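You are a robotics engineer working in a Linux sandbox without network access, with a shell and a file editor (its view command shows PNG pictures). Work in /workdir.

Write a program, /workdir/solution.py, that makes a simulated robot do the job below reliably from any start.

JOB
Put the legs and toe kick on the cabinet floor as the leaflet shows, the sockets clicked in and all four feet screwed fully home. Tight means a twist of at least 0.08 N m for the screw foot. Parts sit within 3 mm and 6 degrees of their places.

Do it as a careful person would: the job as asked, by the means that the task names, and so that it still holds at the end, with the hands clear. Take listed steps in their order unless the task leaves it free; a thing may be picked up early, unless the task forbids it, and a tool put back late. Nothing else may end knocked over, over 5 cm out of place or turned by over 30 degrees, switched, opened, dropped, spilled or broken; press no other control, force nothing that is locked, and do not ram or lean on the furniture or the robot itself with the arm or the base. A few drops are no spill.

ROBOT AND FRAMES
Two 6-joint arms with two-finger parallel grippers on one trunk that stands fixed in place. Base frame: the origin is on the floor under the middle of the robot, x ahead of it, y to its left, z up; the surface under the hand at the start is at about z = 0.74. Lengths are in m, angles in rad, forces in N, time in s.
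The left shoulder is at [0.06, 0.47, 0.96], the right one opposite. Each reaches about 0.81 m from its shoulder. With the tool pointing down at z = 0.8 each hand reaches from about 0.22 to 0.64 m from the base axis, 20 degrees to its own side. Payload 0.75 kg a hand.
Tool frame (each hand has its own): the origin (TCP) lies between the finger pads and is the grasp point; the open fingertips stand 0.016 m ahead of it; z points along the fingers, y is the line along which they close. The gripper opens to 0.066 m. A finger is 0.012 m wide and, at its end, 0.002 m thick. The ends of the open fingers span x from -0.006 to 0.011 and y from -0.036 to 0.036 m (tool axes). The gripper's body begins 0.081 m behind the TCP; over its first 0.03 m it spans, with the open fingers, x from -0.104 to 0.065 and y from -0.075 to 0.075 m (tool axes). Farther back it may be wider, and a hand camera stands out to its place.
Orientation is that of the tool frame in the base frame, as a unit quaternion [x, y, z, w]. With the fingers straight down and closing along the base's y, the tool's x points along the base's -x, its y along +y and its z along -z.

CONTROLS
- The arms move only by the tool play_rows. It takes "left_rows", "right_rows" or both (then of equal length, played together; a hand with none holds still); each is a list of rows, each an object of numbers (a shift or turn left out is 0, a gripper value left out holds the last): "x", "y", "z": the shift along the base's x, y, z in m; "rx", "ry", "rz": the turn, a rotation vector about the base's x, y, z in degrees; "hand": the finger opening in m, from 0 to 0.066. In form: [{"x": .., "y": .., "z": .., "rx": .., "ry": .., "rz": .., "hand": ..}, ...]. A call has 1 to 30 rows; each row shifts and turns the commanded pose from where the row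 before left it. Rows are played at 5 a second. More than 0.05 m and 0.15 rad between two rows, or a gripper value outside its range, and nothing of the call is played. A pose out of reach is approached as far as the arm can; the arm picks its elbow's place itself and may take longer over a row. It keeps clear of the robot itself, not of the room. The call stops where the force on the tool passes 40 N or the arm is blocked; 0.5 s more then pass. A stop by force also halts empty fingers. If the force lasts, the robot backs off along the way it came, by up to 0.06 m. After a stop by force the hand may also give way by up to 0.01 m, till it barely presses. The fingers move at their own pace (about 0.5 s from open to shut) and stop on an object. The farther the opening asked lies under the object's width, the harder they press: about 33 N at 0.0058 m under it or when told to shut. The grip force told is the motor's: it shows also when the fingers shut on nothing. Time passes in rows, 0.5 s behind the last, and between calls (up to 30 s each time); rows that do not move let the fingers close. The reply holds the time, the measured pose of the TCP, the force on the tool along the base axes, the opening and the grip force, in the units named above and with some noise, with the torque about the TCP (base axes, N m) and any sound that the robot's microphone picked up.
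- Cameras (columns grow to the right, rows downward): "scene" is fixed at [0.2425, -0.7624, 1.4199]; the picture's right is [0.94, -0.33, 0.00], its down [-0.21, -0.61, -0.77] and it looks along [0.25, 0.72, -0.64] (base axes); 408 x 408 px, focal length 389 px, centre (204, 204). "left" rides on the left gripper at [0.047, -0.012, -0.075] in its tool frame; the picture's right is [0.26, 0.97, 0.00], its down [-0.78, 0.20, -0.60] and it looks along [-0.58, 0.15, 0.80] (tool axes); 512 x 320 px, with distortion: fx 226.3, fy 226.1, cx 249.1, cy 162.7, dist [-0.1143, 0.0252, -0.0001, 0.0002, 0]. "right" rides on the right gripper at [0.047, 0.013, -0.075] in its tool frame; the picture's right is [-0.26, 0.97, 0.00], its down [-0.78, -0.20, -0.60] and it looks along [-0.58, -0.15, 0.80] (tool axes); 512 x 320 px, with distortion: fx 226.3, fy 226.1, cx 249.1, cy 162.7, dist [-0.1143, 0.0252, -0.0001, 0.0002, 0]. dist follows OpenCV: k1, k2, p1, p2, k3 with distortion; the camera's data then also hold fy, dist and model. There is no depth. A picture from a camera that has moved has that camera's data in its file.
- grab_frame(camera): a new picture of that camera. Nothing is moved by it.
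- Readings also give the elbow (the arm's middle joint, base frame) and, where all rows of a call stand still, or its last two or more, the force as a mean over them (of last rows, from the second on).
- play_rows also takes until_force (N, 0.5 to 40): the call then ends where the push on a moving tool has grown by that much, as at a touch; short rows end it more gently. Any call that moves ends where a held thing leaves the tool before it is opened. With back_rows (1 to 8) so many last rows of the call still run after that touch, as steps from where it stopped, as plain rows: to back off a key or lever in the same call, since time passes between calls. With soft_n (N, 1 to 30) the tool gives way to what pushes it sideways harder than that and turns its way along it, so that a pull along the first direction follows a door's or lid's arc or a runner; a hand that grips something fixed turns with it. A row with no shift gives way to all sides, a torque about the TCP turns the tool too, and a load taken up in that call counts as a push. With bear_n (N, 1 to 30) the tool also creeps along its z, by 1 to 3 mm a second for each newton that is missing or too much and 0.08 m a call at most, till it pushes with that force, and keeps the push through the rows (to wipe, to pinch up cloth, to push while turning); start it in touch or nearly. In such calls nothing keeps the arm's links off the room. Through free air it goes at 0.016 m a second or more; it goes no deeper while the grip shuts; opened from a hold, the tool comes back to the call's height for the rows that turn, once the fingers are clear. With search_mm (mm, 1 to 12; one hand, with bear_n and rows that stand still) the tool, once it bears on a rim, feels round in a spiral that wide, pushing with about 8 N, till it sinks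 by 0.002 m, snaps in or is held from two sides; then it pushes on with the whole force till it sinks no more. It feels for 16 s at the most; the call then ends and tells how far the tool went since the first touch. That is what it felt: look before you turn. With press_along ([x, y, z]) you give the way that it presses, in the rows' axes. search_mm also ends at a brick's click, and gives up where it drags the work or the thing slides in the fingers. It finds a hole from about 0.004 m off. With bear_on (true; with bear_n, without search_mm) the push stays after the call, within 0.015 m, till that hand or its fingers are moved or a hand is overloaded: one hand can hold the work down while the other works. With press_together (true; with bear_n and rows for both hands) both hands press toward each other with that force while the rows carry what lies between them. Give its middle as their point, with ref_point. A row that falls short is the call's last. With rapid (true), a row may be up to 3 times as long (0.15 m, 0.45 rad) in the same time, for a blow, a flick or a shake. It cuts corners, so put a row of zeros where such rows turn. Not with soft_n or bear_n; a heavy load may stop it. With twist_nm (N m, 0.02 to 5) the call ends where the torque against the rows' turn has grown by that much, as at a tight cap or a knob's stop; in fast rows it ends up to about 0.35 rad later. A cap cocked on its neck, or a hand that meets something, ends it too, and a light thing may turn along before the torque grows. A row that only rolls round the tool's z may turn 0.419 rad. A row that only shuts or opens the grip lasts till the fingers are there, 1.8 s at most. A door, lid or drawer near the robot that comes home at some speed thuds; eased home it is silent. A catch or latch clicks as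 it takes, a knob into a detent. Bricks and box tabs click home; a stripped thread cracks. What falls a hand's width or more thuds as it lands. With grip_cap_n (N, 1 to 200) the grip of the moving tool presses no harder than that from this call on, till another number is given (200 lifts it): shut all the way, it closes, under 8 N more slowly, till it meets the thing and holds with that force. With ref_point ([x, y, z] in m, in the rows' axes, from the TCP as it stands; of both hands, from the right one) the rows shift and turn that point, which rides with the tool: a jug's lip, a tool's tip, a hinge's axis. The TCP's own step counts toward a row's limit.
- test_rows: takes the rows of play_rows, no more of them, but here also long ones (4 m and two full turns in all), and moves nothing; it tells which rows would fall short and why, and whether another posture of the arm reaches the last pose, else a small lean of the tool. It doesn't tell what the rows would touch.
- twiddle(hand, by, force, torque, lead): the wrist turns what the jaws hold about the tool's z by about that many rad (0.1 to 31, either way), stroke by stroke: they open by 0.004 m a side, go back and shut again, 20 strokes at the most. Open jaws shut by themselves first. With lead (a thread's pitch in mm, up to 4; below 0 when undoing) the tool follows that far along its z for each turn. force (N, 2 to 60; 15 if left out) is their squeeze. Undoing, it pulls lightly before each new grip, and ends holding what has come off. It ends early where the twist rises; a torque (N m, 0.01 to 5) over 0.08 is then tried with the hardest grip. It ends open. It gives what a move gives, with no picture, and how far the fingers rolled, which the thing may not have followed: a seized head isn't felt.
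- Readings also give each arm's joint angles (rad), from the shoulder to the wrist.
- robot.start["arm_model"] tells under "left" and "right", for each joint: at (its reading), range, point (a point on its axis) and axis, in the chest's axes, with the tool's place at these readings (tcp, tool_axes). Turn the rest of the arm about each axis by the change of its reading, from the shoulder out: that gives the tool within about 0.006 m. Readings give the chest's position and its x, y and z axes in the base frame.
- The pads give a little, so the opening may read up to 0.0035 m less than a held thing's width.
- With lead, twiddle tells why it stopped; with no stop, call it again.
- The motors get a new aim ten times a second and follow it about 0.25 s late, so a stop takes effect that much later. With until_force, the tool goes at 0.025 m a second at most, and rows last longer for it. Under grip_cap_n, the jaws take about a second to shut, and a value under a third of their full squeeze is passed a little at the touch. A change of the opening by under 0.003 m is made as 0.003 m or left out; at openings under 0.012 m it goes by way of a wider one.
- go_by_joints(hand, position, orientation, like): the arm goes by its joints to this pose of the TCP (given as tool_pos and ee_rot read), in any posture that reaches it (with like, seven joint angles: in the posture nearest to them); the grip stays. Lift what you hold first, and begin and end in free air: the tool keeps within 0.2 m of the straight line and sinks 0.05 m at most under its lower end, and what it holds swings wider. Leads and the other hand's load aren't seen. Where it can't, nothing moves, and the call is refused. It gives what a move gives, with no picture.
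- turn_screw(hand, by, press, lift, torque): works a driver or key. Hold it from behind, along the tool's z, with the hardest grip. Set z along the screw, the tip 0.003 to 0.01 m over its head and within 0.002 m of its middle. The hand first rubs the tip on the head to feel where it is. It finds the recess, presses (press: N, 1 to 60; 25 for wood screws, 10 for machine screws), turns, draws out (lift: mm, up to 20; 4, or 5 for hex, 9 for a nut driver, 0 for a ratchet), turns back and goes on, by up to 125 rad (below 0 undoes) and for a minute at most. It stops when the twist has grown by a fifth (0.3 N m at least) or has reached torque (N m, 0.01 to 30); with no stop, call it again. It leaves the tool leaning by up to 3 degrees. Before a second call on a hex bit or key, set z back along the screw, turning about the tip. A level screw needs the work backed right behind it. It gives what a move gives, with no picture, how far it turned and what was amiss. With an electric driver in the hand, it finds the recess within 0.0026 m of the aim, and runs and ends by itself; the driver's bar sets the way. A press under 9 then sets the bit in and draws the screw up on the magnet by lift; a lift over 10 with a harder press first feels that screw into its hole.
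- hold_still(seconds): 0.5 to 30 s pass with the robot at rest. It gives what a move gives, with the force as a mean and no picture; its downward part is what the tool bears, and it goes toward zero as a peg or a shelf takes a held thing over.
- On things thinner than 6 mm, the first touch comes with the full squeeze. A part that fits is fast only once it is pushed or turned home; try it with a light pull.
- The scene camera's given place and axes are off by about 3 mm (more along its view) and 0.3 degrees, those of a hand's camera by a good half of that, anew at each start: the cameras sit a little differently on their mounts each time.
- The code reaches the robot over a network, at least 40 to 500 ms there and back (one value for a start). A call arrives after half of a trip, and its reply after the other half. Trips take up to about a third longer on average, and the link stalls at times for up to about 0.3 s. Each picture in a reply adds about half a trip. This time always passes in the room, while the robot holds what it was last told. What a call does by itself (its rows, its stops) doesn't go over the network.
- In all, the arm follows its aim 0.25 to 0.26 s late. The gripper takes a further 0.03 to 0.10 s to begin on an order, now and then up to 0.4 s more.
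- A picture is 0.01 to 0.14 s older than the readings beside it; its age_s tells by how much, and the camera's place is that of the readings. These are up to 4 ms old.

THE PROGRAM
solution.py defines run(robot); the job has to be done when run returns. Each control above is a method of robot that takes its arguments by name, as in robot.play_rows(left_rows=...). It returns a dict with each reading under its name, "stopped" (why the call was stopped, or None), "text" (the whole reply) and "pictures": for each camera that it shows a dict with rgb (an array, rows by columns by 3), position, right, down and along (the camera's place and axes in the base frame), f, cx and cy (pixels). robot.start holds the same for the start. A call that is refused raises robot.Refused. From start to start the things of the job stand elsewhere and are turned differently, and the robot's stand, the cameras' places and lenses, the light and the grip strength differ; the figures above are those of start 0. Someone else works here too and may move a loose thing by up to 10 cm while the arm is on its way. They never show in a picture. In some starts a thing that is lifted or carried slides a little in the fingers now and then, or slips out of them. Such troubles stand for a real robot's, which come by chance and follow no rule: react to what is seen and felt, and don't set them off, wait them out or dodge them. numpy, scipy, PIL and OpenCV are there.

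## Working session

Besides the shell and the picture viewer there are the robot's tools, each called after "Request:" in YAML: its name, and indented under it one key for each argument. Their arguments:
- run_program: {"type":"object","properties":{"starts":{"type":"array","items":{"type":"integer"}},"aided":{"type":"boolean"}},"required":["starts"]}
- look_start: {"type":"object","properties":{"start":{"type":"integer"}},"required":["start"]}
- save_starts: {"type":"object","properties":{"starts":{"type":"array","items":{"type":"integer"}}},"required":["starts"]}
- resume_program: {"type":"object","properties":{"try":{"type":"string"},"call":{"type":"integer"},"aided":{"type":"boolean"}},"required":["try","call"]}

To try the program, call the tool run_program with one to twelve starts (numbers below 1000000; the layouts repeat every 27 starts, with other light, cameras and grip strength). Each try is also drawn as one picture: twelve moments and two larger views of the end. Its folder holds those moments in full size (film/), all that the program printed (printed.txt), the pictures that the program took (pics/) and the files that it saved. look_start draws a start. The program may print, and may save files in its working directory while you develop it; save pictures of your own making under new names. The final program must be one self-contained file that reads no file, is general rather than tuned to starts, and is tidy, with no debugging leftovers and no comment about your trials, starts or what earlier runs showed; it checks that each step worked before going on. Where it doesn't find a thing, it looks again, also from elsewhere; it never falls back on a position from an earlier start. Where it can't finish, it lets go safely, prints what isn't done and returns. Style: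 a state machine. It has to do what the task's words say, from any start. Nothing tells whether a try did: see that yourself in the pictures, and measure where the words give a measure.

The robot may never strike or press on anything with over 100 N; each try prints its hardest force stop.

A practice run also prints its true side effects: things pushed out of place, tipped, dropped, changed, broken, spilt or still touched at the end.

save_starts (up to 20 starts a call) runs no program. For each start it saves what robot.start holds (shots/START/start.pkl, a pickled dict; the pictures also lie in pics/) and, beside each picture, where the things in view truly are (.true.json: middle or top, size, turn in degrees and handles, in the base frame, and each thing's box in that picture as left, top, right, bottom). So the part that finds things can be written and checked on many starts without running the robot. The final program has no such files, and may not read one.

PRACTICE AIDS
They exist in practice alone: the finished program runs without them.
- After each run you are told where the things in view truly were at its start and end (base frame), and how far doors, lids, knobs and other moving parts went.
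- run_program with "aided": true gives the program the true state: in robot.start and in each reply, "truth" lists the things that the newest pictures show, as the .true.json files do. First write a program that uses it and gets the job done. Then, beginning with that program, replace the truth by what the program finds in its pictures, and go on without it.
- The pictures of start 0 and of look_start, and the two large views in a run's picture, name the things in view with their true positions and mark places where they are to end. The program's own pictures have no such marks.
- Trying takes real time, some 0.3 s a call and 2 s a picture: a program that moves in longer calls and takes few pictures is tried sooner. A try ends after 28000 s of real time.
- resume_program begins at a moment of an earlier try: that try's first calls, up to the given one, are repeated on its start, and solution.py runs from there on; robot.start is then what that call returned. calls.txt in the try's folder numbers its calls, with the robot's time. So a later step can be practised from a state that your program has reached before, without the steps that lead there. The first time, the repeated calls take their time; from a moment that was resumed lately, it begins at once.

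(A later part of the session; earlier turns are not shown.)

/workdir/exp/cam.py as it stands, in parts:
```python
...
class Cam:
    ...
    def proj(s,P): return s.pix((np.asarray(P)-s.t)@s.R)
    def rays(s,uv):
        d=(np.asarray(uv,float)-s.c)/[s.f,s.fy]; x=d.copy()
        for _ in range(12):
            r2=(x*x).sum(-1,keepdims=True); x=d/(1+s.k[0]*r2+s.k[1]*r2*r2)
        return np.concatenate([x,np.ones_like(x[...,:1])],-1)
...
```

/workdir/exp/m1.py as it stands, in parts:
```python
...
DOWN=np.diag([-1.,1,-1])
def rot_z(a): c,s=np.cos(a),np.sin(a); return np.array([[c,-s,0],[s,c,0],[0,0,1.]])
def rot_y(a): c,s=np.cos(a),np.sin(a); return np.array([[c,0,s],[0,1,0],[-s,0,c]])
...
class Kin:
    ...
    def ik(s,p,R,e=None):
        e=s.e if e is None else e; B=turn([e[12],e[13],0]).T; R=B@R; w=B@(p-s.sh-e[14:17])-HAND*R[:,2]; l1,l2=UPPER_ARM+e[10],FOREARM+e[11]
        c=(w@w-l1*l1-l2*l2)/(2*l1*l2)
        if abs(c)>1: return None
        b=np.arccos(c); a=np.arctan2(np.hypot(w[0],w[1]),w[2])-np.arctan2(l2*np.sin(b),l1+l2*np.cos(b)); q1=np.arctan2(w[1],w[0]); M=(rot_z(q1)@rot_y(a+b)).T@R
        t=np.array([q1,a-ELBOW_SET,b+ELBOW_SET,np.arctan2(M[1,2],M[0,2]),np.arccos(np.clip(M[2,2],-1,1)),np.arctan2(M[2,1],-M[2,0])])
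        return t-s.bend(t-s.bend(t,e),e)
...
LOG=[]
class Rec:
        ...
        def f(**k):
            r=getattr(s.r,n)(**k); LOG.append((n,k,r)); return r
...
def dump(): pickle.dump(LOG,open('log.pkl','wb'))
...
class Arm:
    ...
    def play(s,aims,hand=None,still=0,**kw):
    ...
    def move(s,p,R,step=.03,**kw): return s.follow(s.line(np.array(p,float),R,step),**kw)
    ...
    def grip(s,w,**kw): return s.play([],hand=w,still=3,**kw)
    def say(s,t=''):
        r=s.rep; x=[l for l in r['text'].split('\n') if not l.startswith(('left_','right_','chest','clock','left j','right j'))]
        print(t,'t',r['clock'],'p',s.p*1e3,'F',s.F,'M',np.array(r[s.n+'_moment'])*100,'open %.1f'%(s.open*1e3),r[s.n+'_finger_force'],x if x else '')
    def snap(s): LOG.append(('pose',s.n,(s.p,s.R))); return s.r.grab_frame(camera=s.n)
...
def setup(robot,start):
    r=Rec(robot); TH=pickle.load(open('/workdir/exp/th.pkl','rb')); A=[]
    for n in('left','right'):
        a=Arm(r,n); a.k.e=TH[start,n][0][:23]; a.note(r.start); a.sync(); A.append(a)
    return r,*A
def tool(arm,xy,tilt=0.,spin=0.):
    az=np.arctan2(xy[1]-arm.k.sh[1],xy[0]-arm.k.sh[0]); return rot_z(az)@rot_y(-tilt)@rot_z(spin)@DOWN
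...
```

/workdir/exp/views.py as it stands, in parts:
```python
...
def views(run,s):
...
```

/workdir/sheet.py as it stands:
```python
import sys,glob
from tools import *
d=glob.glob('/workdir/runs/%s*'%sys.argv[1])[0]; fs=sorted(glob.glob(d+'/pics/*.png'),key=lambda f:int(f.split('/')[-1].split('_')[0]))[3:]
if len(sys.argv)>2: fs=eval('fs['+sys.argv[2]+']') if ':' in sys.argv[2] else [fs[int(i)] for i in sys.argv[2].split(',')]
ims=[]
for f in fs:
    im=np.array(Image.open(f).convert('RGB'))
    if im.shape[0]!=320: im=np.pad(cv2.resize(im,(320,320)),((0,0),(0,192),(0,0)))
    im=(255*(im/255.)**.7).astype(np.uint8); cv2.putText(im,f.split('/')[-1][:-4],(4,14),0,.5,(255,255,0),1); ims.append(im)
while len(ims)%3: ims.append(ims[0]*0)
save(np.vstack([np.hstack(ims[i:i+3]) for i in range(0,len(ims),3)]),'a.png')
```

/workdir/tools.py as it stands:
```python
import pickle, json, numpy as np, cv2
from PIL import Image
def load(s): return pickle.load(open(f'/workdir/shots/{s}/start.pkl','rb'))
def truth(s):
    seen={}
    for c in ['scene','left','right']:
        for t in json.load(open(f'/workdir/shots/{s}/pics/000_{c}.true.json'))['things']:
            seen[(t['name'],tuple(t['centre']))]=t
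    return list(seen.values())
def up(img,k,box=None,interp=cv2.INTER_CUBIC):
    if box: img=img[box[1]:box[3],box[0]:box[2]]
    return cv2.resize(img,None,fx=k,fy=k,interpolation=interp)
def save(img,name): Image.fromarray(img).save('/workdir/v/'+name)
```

Request:
run_program:
  starts: [7]
  aided: true

```text
start 7: the program ran to its end; ended at 89 s after 50 calls; force stops 0; side effects: cl kick is still touched; picture: runs/018_start7/film.png
truly, at the start (base frame, m): cabinet floor middle [0.421, -0.152, 0.749], turned -87.0 degrees; cabinet leg middle [0.509, 0.063, 0.782], turned -147.0 degrees; cabinet leg middle [0.419, 0.076, 0.782], turned -40.0 degrees; cabinet leg middle [0.621, -0.412, 0.782], turned 51.0 degrees; cabinet leg middle [0.397, -0.418, 0.782], turned -146.0 degrees; toe kick middle [0.621, -0.13, 0.781], turned -90.0 degrees; leg socket middle [0.322, 0.095, 0.76], turned -63.0 degrees; leg socket middle [0.624, 0.233, 0.76], turned -178.0 degrees; leg socket middle [0.369, 0.226, 0.76], turned 102.0 degrees; leg socket middle [0.281, 0.227, 0.76], turned 97.0 degrees; screw foot middle [0.325, -0.383, 0.757], turned 105.0 degrees; screw foot middle [0.641, -0.336, 0.757], turned 97.0 degrees; screw foot middle [0.556, -0.377, 0.757], turned -86.0 degrees; screw foot middle [0.511, -0.52, 0.757], turned -107.0 degrees
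truly, at the end (base frame, m): cabinet floor middle [0.421, -0.152, 0.749], turned -87.0 degrees; cabinet leg middle [0.509, 0.063, 0.782], turned -147.0 degrees; cabinet leg middle [0.42, 0.075, 0.783], turned -43.0 degrees; cabinet leg middle [0.621, -0.412, 0.782], turned 51.0 degrees; toe kick middle [0.424, 0.026, 0.856], turned -89.0 degrees; leg socket middle [0.322, 0.095, 0.76], turned -63.0 degrees; leg socket middle [0.624, 0.233, 0.76], turned -178.0 degrees; leg socket middle [0.369, 0.226, 0.76], turned 102.0 degrees; leg socket middle [0.281, 0.227, 0.76], turned 97.0 degrees; screw foot middle [0.325, -0.383, 0.757], turned 105.0 degrees; screw foot middle [0.641, -0.336, 0.757], turned 97.0 degrees; screw foot middle [0.556, -0.377, 0.757], turned -86.0 degrees; leaflet middle [0.82, -0.191, 0.873], turned -96.0 degrees
[{'name': 'toe kick', 'centre': [0.621, -0.13, 0.781], 'size': [0.304, 0.064, 0.082], 'yaw': -90.0, 'tilt': 0, 'foot_top_z': [0.74, 0.822]}]
 [ 499.4 -200.5  950.7] [(-90.0, [0.621, -0.13, 0.781], 0, [0.74, 0.822])]
 [ 520.1 -198.7  882.1] [(-90.0, [0.621, -0.13, 0.781], 0, [0.74, 0.822])]
 [ 550.6 -271.1  898. ] [(-90.0, [0.621, -0.13, 0.781], 0, [0.74, 0.822])]
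 [ 550.1 -300.4  896.5] [(-90.0, [0.621, -0.13, 0.781], 0, [0.74, 0.822])]
 [ 559.1 -330.1  903.7] [(-90.0, [0.621, -0.13, 0.781], 0, [0.74, 0.822])]
 [ 529.4 -119.7  879.8] [(-90.0, [0.621, -0.13, 0.781], 0, [0.74, 0.822])]
 [ 569.8 -130.2  896. ] [(-90.0, [0.621, -0.13, 0.781], 0, [0.74, 0.822])]
 [549.1 -38.8 905.1] [(-90.0, [0.621, -0.13, 0.781], 0, [0.74, 0.822])]
 [ 595.2 -260.   887.5] [(-90.0, [0.621, -0.13, 0.781], 0, [0.74, 0.822])]
 [ 596.8 -260.4  812.3] [(-90.0, [0.623, -0.129, 0.78], 4, [0.737, 0.823])]
grip t 47.3 p [ 590.  -261.2  802.6] F [11.9  1.8  6.4] M [  1. -25. -11.] open 11.7 32.5 
 [ 590.  -261.2  802.6] [(-91.0, [0.621, -0.129, 0.782], 1, [0.74, 0.823])]
up [ 590.3 -260.8  804.2] [(-91.0, [0.621, -0.129, 0.782], 1, [0.74, 0.824])]
up [ 591.6 -259.9  823.9] [(-90.0, [0.62, -0.129, 0.792], 4, [0.74, 0.845])]
up [ 594.4 -260.   848.1] [(-89.0, [0.622, -0.13, 0.807], 9, [0.743, 0.87])]
up [ 595.4 -260.   876.3] [(-90.0, [0.624, -0.131, 0.831], 11, [0.763, 0.899])]
up [ 593.9 -259.9  907.7] [(-90.0, [0.622, -0.131, 0.863], 10, [0.795, 0.931])]
hold [ 595.5 -258.8  919.2] [(-90.0, [0.624, -0.13, 0.875], 10, [0.807, 0.943])]
carried [ 398.7 -258.6  926.4] [(-90.0, [0.426, -0.132, 0.881], 11, [0.811, 0.95])]
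 [ 356.7  120.1 1022.5] [(-90.0, [0.425, -0.132, 0.881], 11, [0.811, 0.95])]
carried [ 397.6 -101.5  903.3] [(-89.0, [0.423, 0.025, 0.856], 12, [0.784, 0.927])]
 [ 356.7  120.1 1022.5] [(-89.0, [0.424, 0.025, 0.856], 12, [0.784, 0.927])]
```

```bash
cd /workdir && python sheet.py 018 0,1,2,3,4,5,6,7,8,9,10,13,17,18,21
```

```text
(no output)
```

View /workdir/v/a.png

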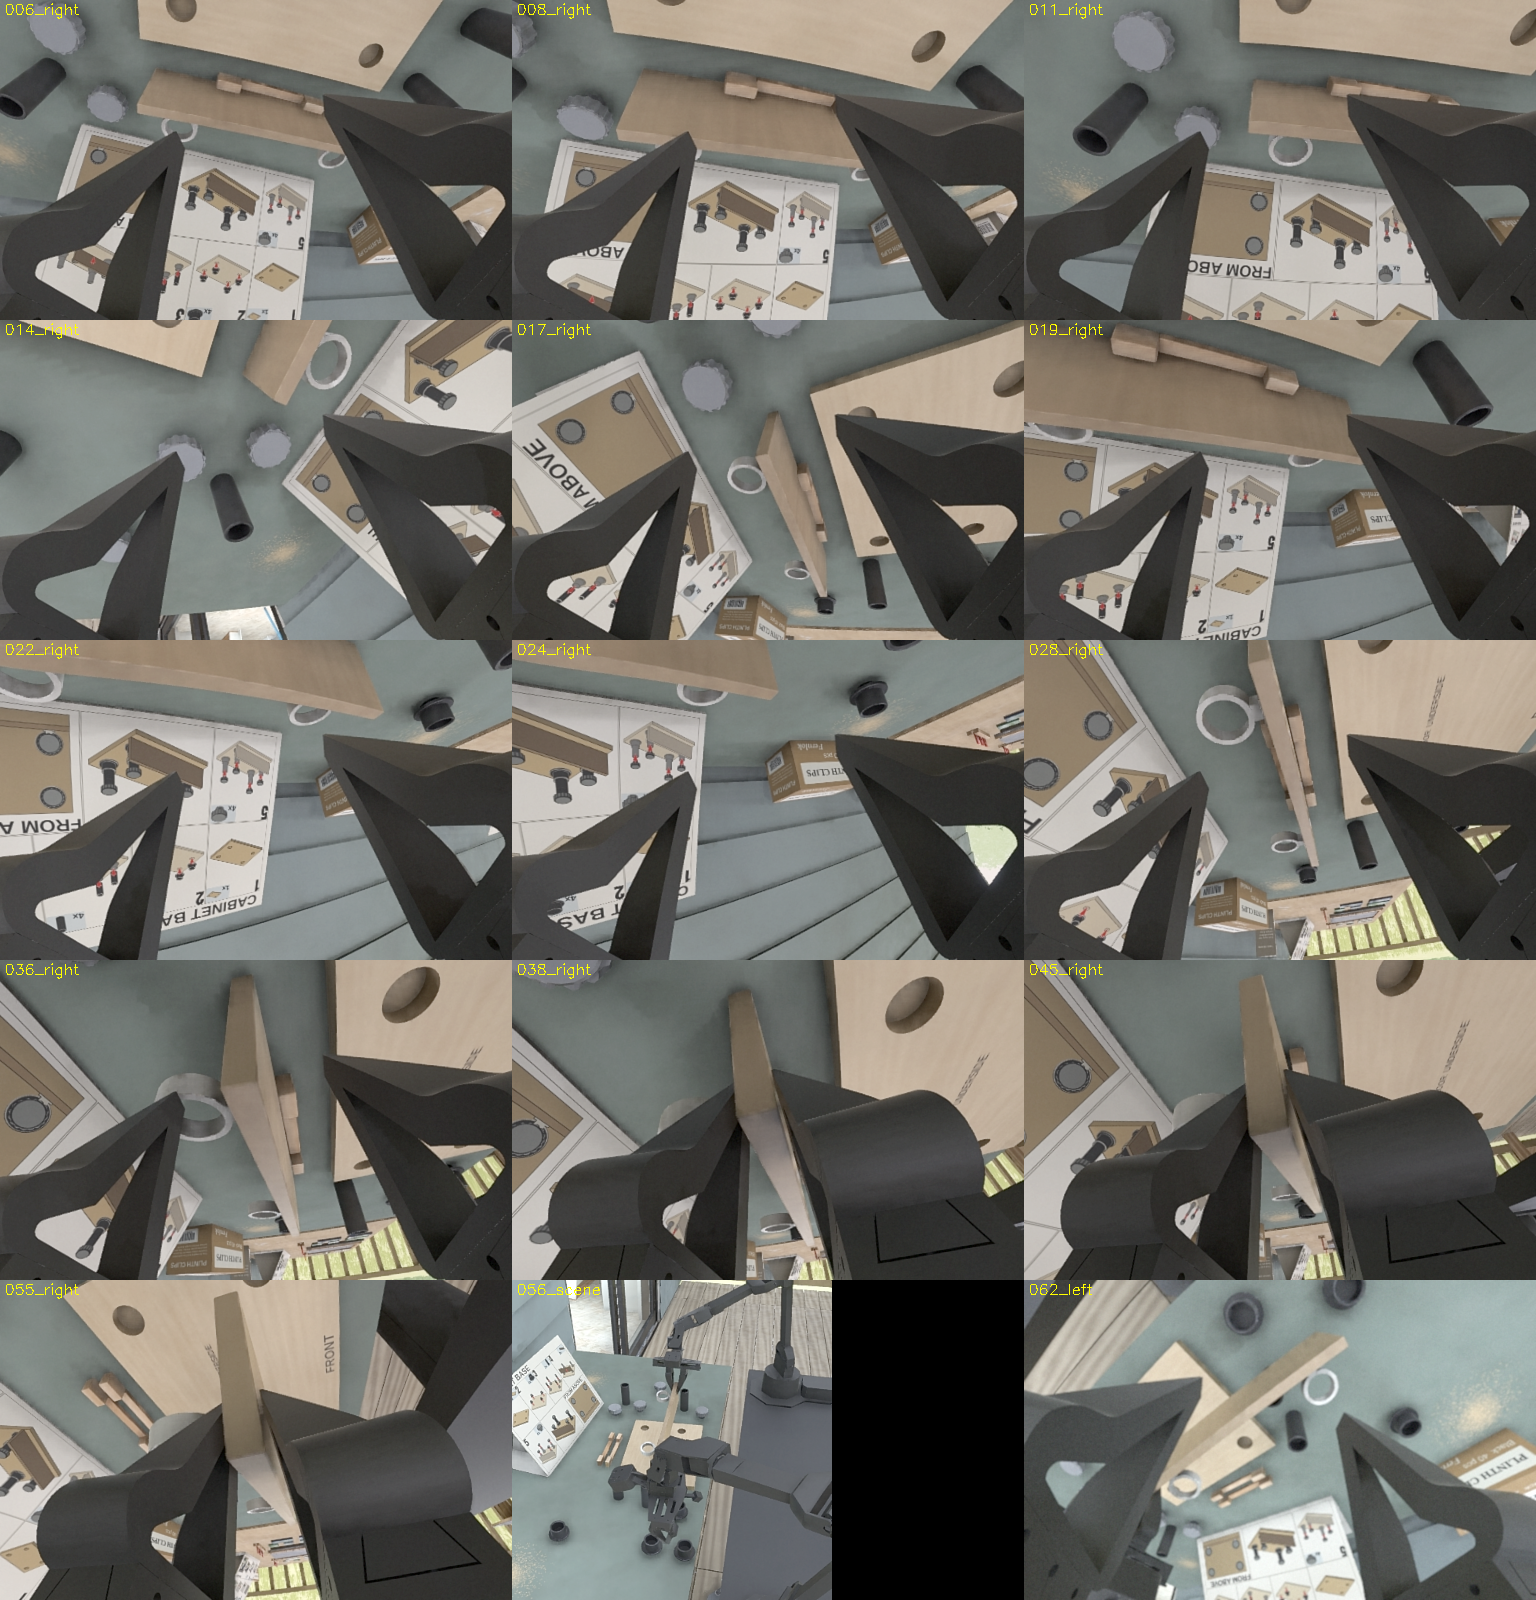

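```bash
cd /workdir && python -c "
from tools import *
import collections
c=collections.Counter((t['name'],tuple(t['size'])) for s in range(40) for t in truth(s)); print(c)
ims=[]
for s in range(40):
    p=load(s)['pictures']; im=np.hstack([p['left']['rgb'][:200],p['right']['rgb'][:200]]); im=cv2.resize(im,None,fx=.47,fy=.47,interpolation=cv2.INTER_AREA); cv2.putText(im,str(s),(2,14),0,.5,(255,255,0),1); ims.append(im)
save(np.vstack([np.hstack(ims[i:i+4]) for i in range(0,40,4)]),'a.png')
"
```

```text
Counter({('leg socket', (0.056, 0.056, 0.041)): 160, ('screw foot', (0.048, 0.048, 0.034)): 160, ('cabinet leg', (0.032, 0.032, 0.085)): 159, ('cabinet floor', (0.304, 0.24, 0.018)): 40, ('toe kick', (0.304, 0.064, 0.082)): 40, ('blue tile', (0.105, 0.05, 0.01)): 2})
```

View /workdir/v/a.png

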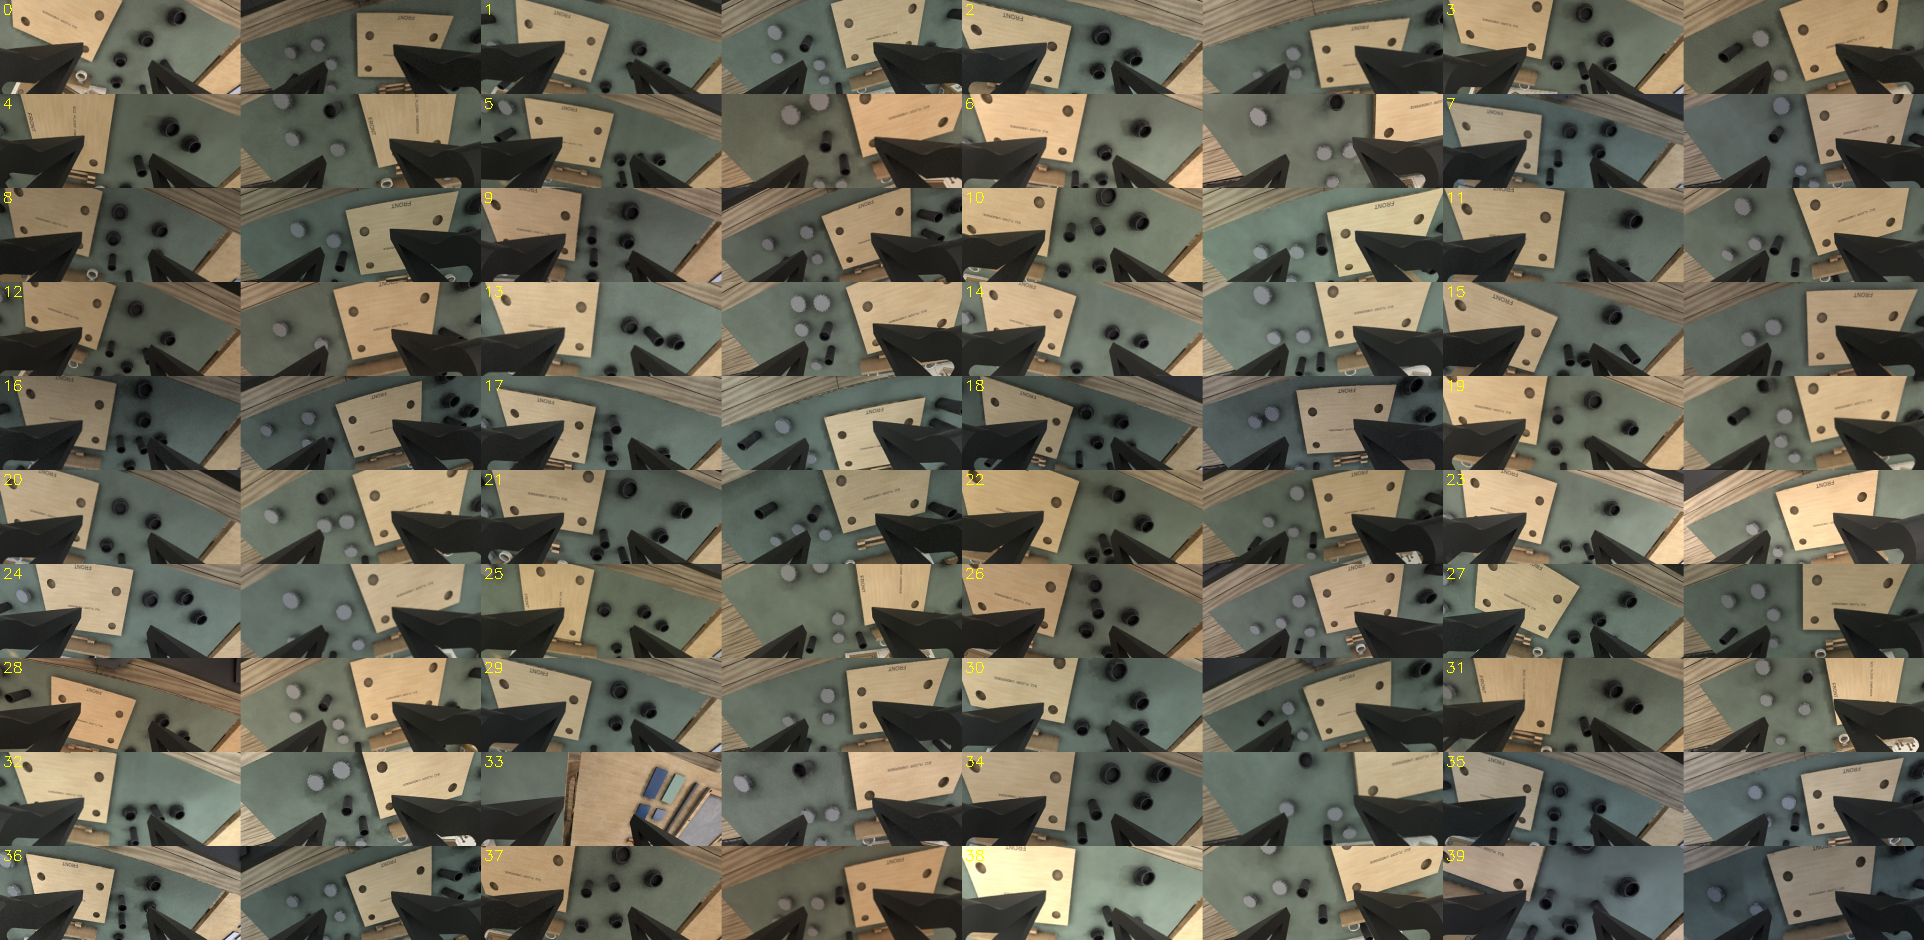

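```bash
cd /workdir && python -c "
from tools import *
def g(f,box,k=4):
    im=np.array(Image.open('runs/'+f+'.png').convert('RGB')); return (255*(up(im,k,box)/255.)**.6).astype(np.uint8)
b=(170,40,330,210)
A=[g('008_start0/pics/013_left',b),g('008_start0/pics/018_left',b),g('009_start0/pics/070_left',b)]
B=[g('009_start0/pics/107_left',b),g('009_start0/pics/123_left',(170,25,330,195)),g('008_start0/pics/013_left',(130,150,290,320))]
save(np.vstack([np.hstack(A),np.hstack(B)]),'a.png')
"
```

```text
(no output)
```

View /workdir/v/a.png

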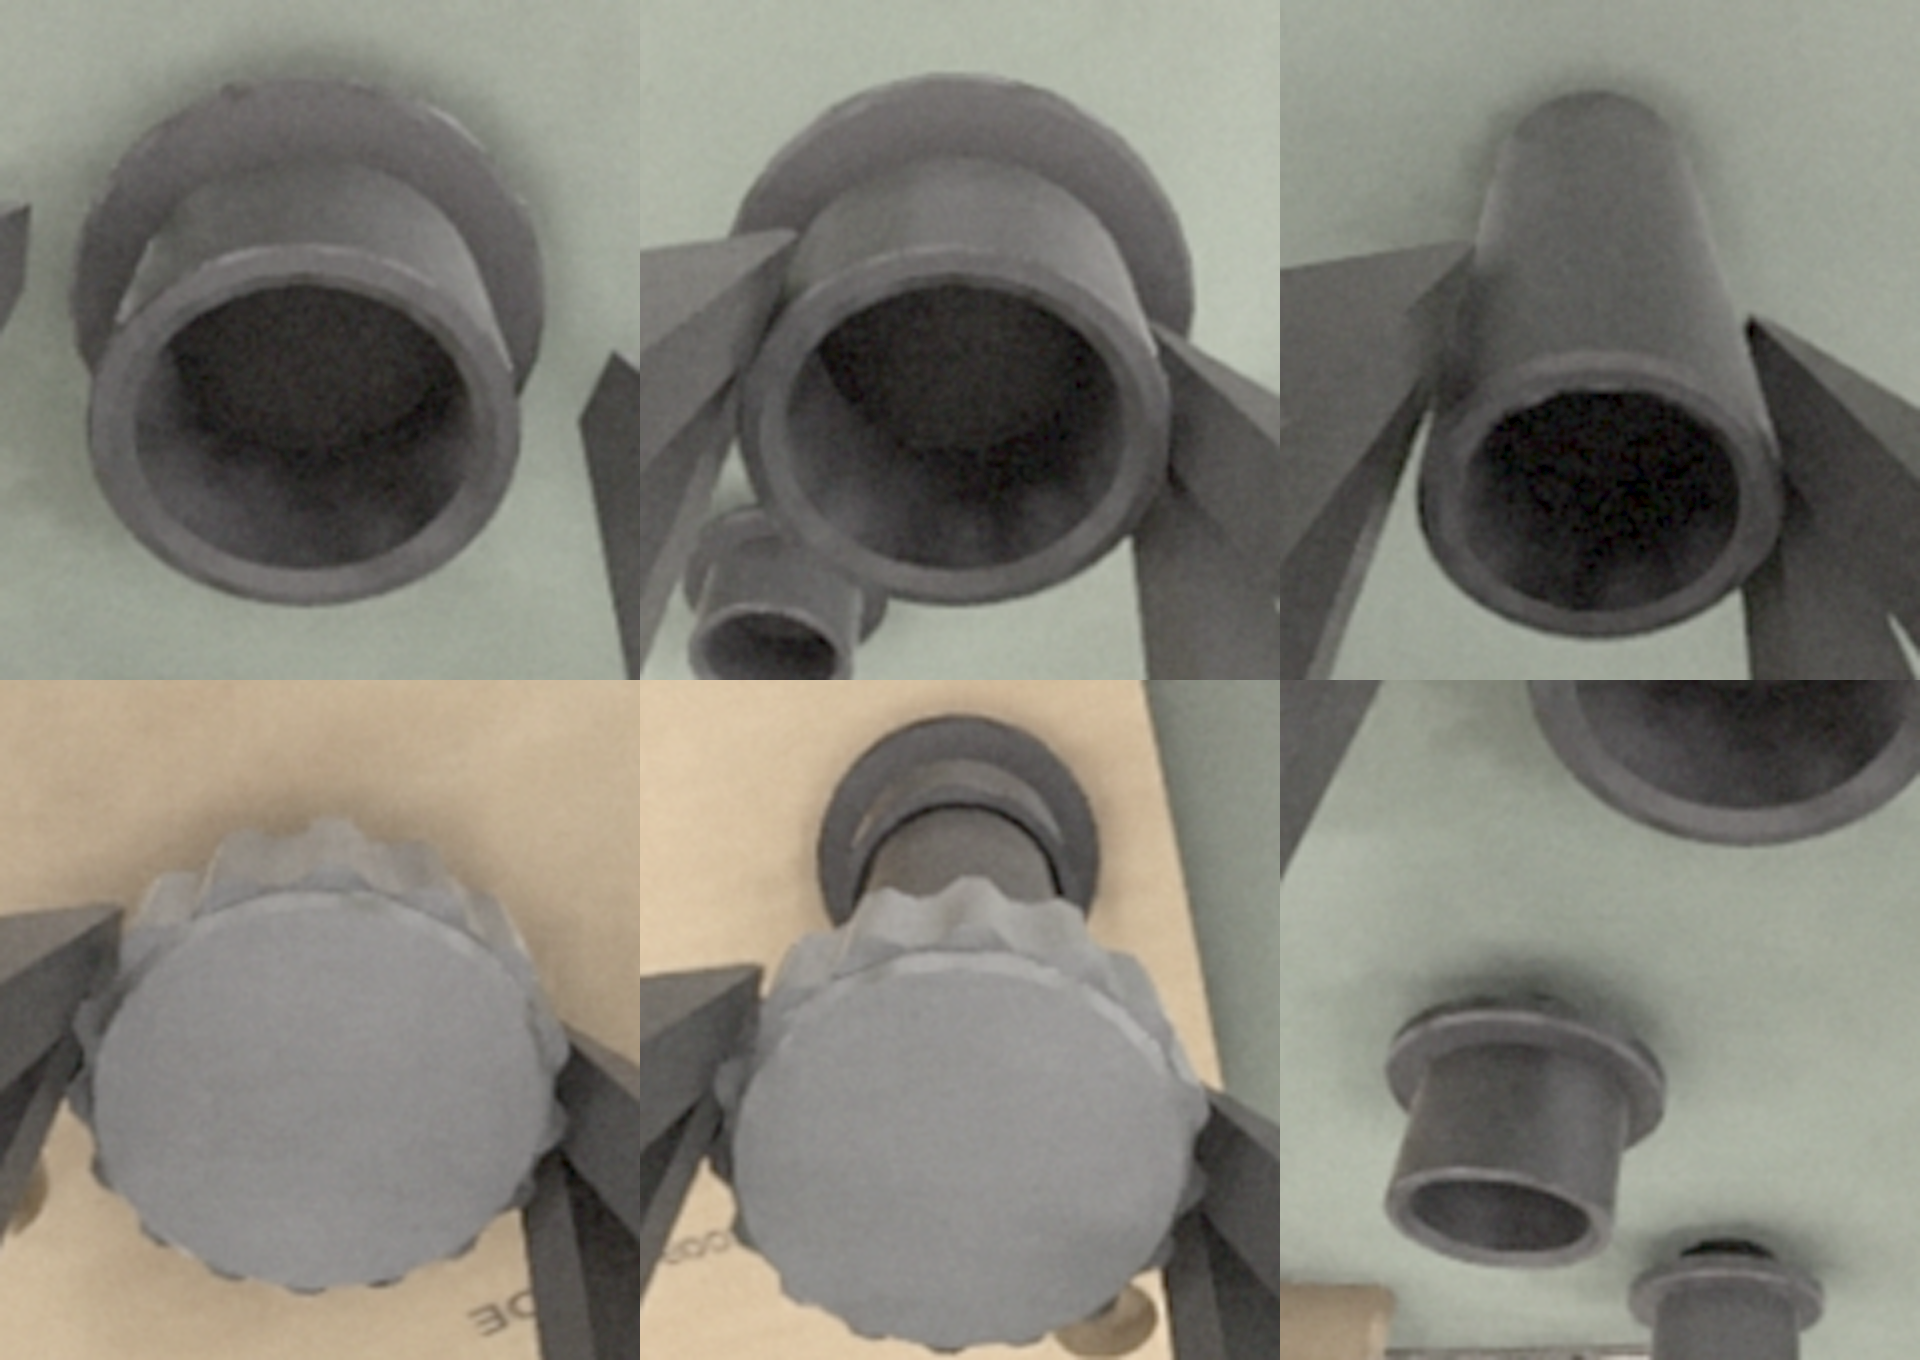

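```bash
cd /workdir && cat > exp/e14.py <<'E'
def run(robot):
    try:
        r,L,Rr=setup(robot,0)
        Rr.move([.3,-.3,1.0],DOWN)
        p=[.42,.08,.86]; L.move([.42,.08,.95],tool(L,p,0,0)); L.move(p,rot_z(-1.57)@DOWN)
        for w in (.066,.046,.031,.012):
            L.grip(w); L.say(); L.snap()
        L.grip(.066); L.move([.42,.08,.95],L.R)
        Rv=rot_z(1.3)@rot_y(-.75)@DOWN; Rr.move([.33,-.17,1.0],Rv,still=1)
        for a in (0,-.8,-1.57,-2.4,-3.14,1.57):
            q=L.aim.copy(); q[5]=L.k.ik(np.array([.42,.08,.95]),rot_z(a)@DOWN)[5]; L.play([q],still=1); LOG.append(('other','left',(L.p,L.R))); Rr.snap()
        L.move([.3,.35,1.05],DOWN); Rr.move([.38,-.02,.93],tool(Rr,[.38,-.02]));  Rr.move([.38,-.0,.86],rot_z(1.57)@DOWN)
        for w in (.066,.031):
            Rr.grip(w); Rr.snap()
    finally: dump()
E
cat exp/m1.py exp/e14.py > solution.py
```

```text
(no output)
```

Request:
run_program:
  starts: [0]
  aided: true

```text
start 0: the program ran to its end; ended at 69 s after 36 calls; force stops 0; side effects: none; picture: runs/019_start0/film.png
truly, at the start (base frame, m): cabinet floor middle [0.408, 0.037, 0.749], turned -101.0 degrees; cabinet leg middle [0.629, 0.429, 0.782], turned -72.0 degrees; cabinet leg middle [0.47, 0.452, 0.782], turned -34.0 degrees; cabinet leg middle [0.721, -0.28, 0.782], turned -111.0 degrees; cabinet leg middle [0.453, -0.429, 0.782], turned 62.0 degrees; toe kick middle [0.617, 0.027, 0.781], turned 88.0 degrees; leg socket middle [0.403, 0.329, 0.76], turned 139.0 degrees; leg socket middle [0.627, 0.292, 0.76], turned 30.0 degrees; leg socket middle [0.302, 0.388, 0.76], turned -102.0 degrees; leg socket middle [0.511, 0.27, 0.76], turned -166.0 degrees; screw foot middle [0.532, -0.268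, 0.757], turned -169.0 degrees; screw foot middle [0.332, -0.361, 0.757], turned -41.0 degrees; screw foot middle [0.413, -0.222, 0.757], turned -118.0 degrees; screw foot middle [0.329, -0.244, 0.757], turned -93.0 degrees
truly, at the end (base frame, m): cabinet floor middle [0.408, 0.037, 0.749], turned -101.0 degrees; cabinet leg middle [0.629, 0.429, 0.782], turned -72.0 degrees; cabinet leg middle [0.47, 0.452, 0.782], turned -34.0 degrees; cabinet leg middle [0.721, -0.28, 0.782], turned -111.0 degrees; cabinet leg middle [0.453, -0.429, 0.782], turned 62.0 degrees; toe kick middle [0.617, 0.027, 0.781], turned 88.0 degrees; leg socket middle [0.403, 0.329, 0.76], turned 139.0 degrees; leg socket middle [0.627, 0.292, 0.76], turned 30.0 degrees; leg socket middle [0.302, 0.388, 0.76], turned -102.0 degrees; leg socket middle [0.511, 0.27, 0.76], turned -166.0 degrees; screw foot middle [0.532, -0.268, 0.757], turned -169.0 degrees; screw foot middle [0.332, -0.361, 0.757], turned -41.0 degrees; screw foot middle [0.413, -0.222, 0.757], turned -118.0 degrees; screw foot middle [0.329, -0.244, 0.757], turned -93.0 degrees; leaflet middle [0.802, 0.056, 0.873], turned -87.0 degrees
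 t 11.4 p [422.4  78.7 860.4] F [ 1.8 -2.5  5.7] M [34. 21. -1.] open 66.1 0.1 
 t 13.7 p [422.   79.  859.5] F [ 0.8 -1.9  5.2] M [37. 17.  0.] open 45.8 0.1 
 t 16.0 p [421.9  79.2 858.9] F [-0.2 -0.6  4.1] M [19.  6.  1.] open 31.1 0.0 
 t 18.3 p [422.1  79.5 858.4] F [-7.8  7.2  2.3] M [  1. -15.   0.] open 11.9 0.0
```

```bash
cd /workdir && python sheet.py 019
```

```text
(no output)
```

View /workdir/v/a.png

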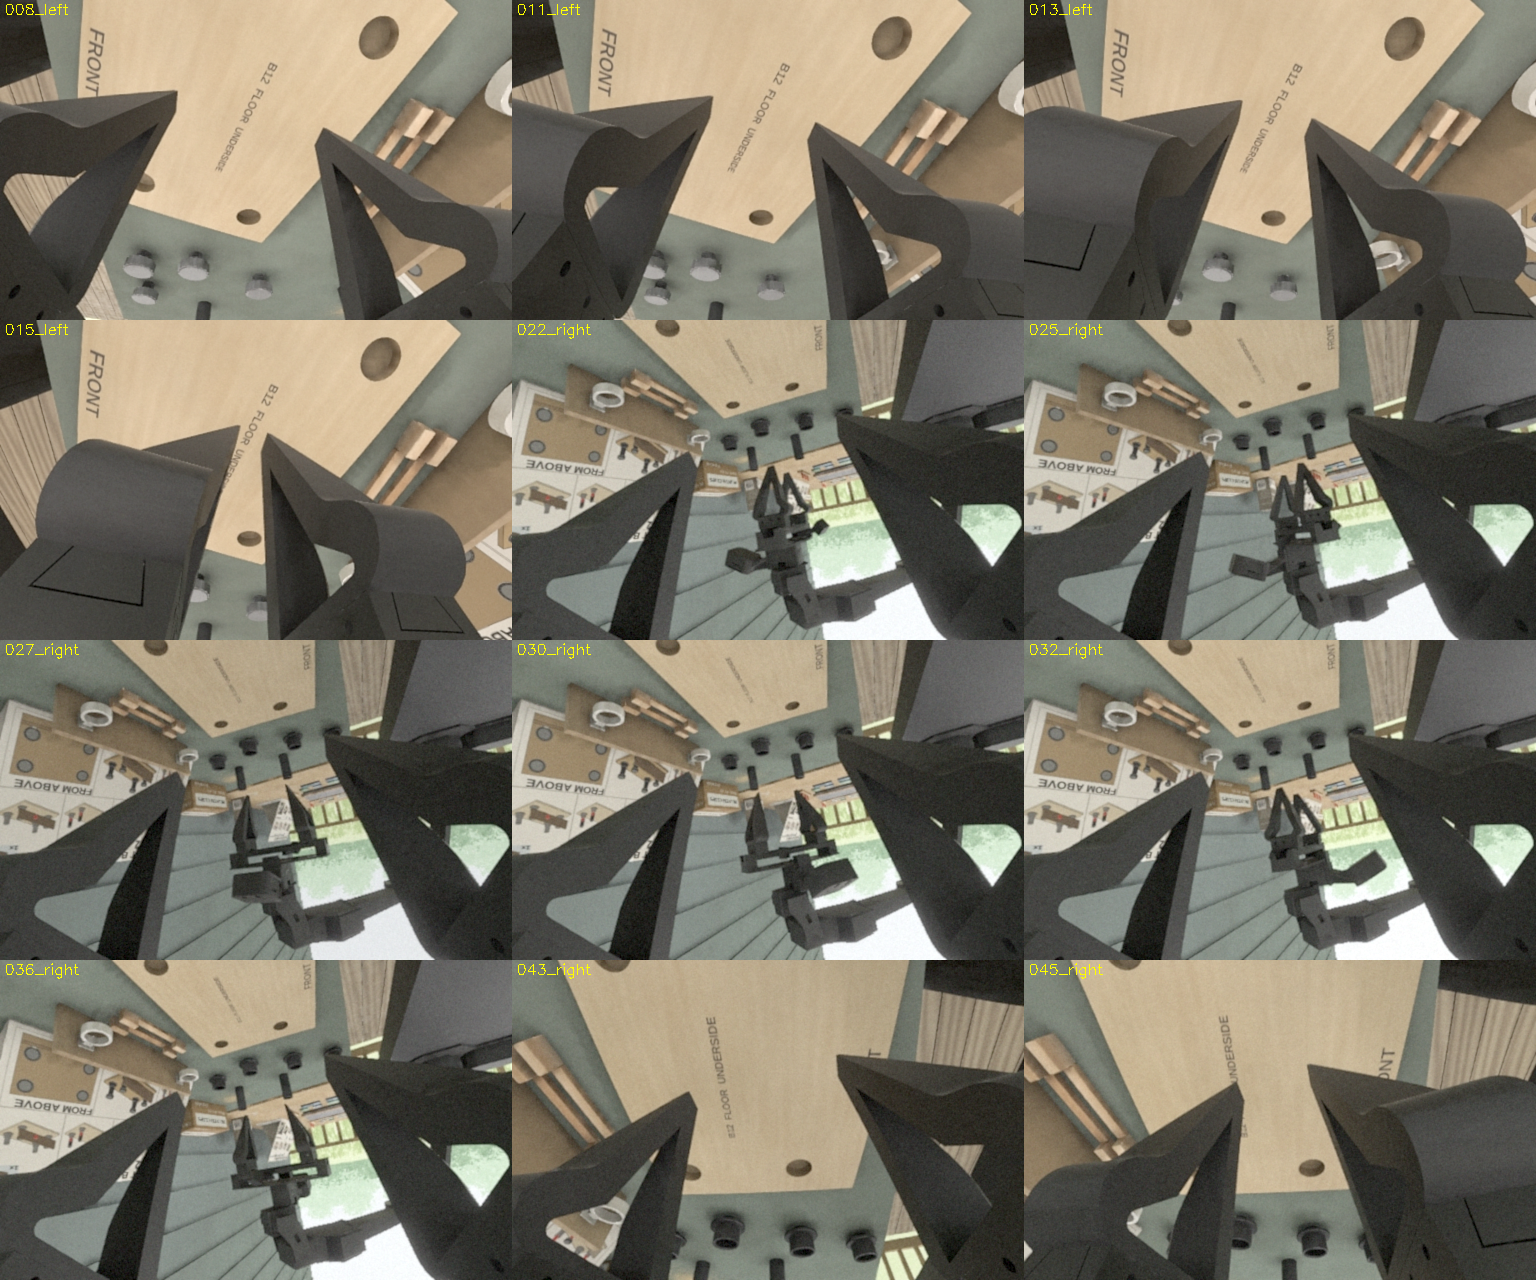

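```bash
cd /workdir && cat > exp/b1.py <<'E'
from exp.views import *
V,T=views('runs/019_start0',0); L=pickle.load(open('runs/019_start0/log.pkl','rb')); O=[e[2] for e in L if e[0]=='other']
out=[]
for i,ax in((0,0),(4,0),(2,1),(5,1)):
    p,R=O[i]; c=V[4+i]; a,z=np.meshgrid(np.arange(-.13,.13,.0006),np.arange(-.26,.04,.0006))
    P=p+a[...,None]*R[:,ax]+z[...,None]*R[:,2]; uv=c.proj(P).astype(np.float32); im=cv2.remap(c.rgb,uv[...,0],uv[...,1],cv2.INTER_CUBIC); im=(255*(im/255.)**.55).astype(np.uint8)
    for g in range(-120,130,20): x=int((g+130)/.6); im[:,x]=im[:,x]//2+[100,0,0]; cv2.putText(im,str(g),(x-10,12),0,.3,(255,255,0),1)
    for g in range(-240,40,20): y=int((g+260)/.6); im[y]=im[y]//2+[100,0,0]; cv2.putText(im,str(g),(0,y),0,.35,(255,255,0),1)
    out.append(im); print(R.T@(c.t-p))
save(np.hstack(out),'a.png')
E
python exp/b1.py
```

```text
[ 0.12 -0.33 -0.07]
[-0.12  0.33 -0.07]
[-0.33 -0.12 -0.07]
[ 0.33  0.12 -0.07]
```

View /workdir/v/a.png

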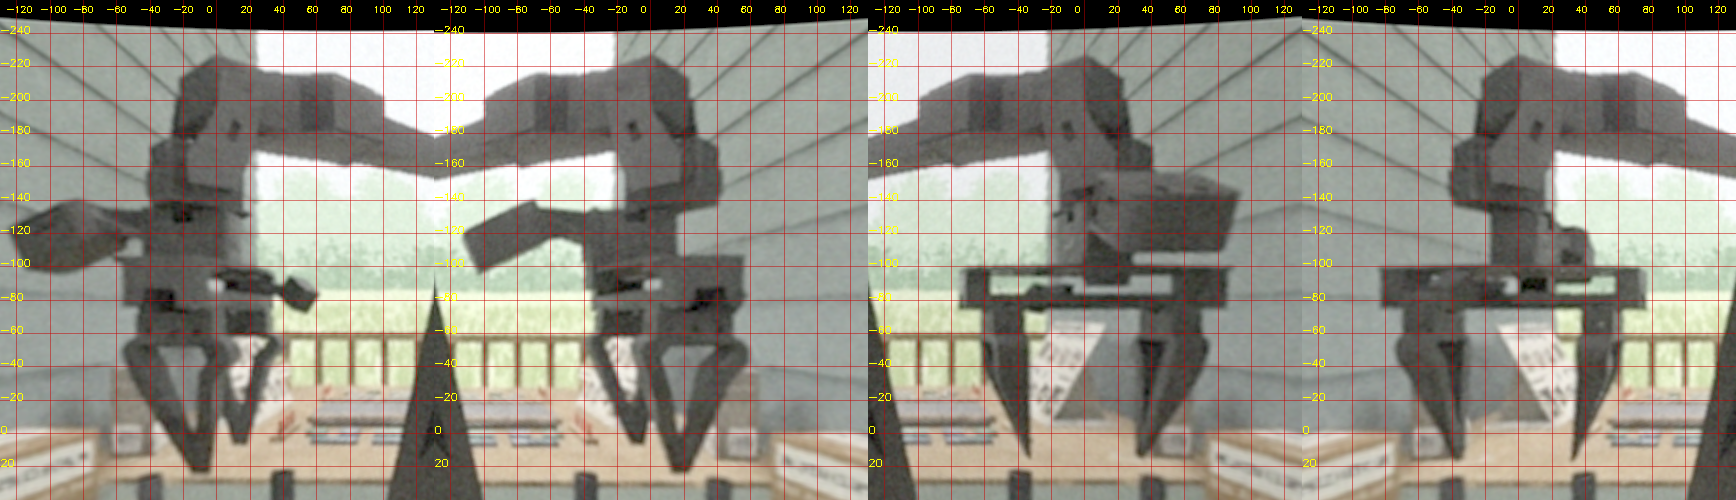

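```bash
cd /workdir && cat > exp/b2.py <<'E'
from exp.views import *
for s in (0,7,9):
    V,T=views('runs/005_start%d'%s,s); f=[t for t in T if t['name']=='cabinet floor'][0]
    g=np.stack(np.meshgrid(np.linspace(-.14,.14,15),np.linspace(-.11,.11,12),[0]),-1).reshape(-1,3); P=g@Rz(np.radians(f['yaw'])).T+[*f['centre'][:2],.758]
    m=np.stack(np.meshgrid(np.linspace(.27,.7,25),np.r_[np.linspace(-.5,-.3,12),np.linspace(.25,.5,12)],[.74]),-1).reshape(-1,3)
    for a in('left','right'):
        o=[]
        for c in [c for c in V if c.a==a]:
            row=[]
            for Q in(P,m):
                uv=np.round(c.proj(Q)).astype(int); C=(Q-c.t)@c.R; ok=(uv>=0).all(1)&(uv<[512,320]).all(1)&(C[:,2]>.6*np.hypot(C[:,0],C[:,1])); uv=uv[ok]; uv=uv[c.mask[uv[:,1],uv[:,0]]==0]
                row+=list(np.median(c.rgb[uv[:,1],uv[:,0]],0)) if len(uv)>15 else [np.nan]*3
            o.append(row)
        o=np.array(o); print(s,a,'floor/mat min',np.nanmin(o,0),'med',np.nanmedian(o,0),'max',np.nanmax(o,0))
V,T=views('runs/019_start0',0); L=pickle.load(open('runs/019_start0/log.pkl','rb')); Ps=[e[2] for e in L if e[0]=='pose']
from exp.a5 import rv
ims=[]
for i,o in((0,.0661),(1,.0458),(2,.0311),(3,.0119),(10,.0661),(11,.031)):
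    c=V[i]; x,mt,mR=TH[0,c.a]; t=mt+x[17:20]; R=rv(x[20:23])@mR
    if i in(0,10): print(c.a,mt*1e3,np.round(mR.T,4).tolist())
    uv=np.stack(np.meshgrid(np.arange(512),np.arange(320)),-1); d=c.rays(uv)@R.T; m=np.zeros((320,512),bool)
    for sg in(1,-1):
        for planes in([([0,0,1],.0165),([0,0,-1],.047),([1,0,.36],.0062+.36*.016),([-1,0,.36],.0062+.36*.016),([0,-sg,0],-o/2),([0,sg,.40],o/2+.0025+.40*.016)],
                      [([0,0,1],-.040),([0,0,-1],.1),([1,0,0],.028),([-1,0,0],.028),([0,-sg,0],-o/2),([0,sg,0],o/2+.029)]):
            lo=np.zeros((320,512)); hi=lo+1
            for n,k in planes:
                den=d@np.array(n,float); s_=(k-t@np.array(n,float))/np.where(np.abs(den)<1e-9,1e-9,den); hi=np.where(den>=0,np.minimum(hi,s_),hi); lo=np.where(den<0,np.maximum(lo,s_),lo)
            m|=lo<hi
    im=(255*(c.rgb/255.)**.6).astype(np.uint8); e=cv2.morphologyEx(m.astype(np.uint8),cv2.MORPH_GRADIENT,np.ones((2,2)))>0; im[e]=[255,0,0]; ims.append(im)
save(np.vstack([np.hstack(ims[:3]),np.hstack(ims[3:])]),'a.png')
E
python exp/b2.py
```

```text
0 left floor/mat min [185. 157. 120.  89.  92.  80.] med [207. 175. 133. 102. 106.  93.] max [226.5 191.  144.  111.  115.  101. ]
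0 right floor/mat min [146.  127.   97.   64.5  71.   62. ] med [167. 145. 111.  82.  89.  77.] max [188. 164. 127.  93. 100.  87.]
7 left floor/mat min [161. 149. 127.  77.  90.  87.] med [183.5  170.   144.    92.   105.75 101.  ] max [201. 186. 158. 104. 118. 116.]
7 right floor/mat min [160.  140.  116.   79.   86.   81.5] med [175.5 153.5 128.   90.   98.5  94.5] max [191.5 168.  142.  112.  123.  118. ]
9 left floor/mat min [154. 130. 102.  69.  72.  66.] med [171.   144.   113.    81.25  84.75  77.  ] max [192. 163. 129.  95.  99.  91.]
9 right floor/mat min [155.  131.  101.   70.   74.5  66. ] med [171.  146.  113.   86.   91.5  82. ] max [188. 161. 126. 102. 109.  98.]
left [ 46.97 -12.56 -75.21] [[0.2562, 0.9666, -0.0004], [-0.7757, 0.2054, -0.5967], [-0.5767, 0.1531, 0.8025]]
right [ 47.21  12.01 -75.28] [[-0.2555, 0.9668, 0.0007], [-0.7758, -0.2046, -0.5969], [-0.5769, -0.153, 0.8023]]
```

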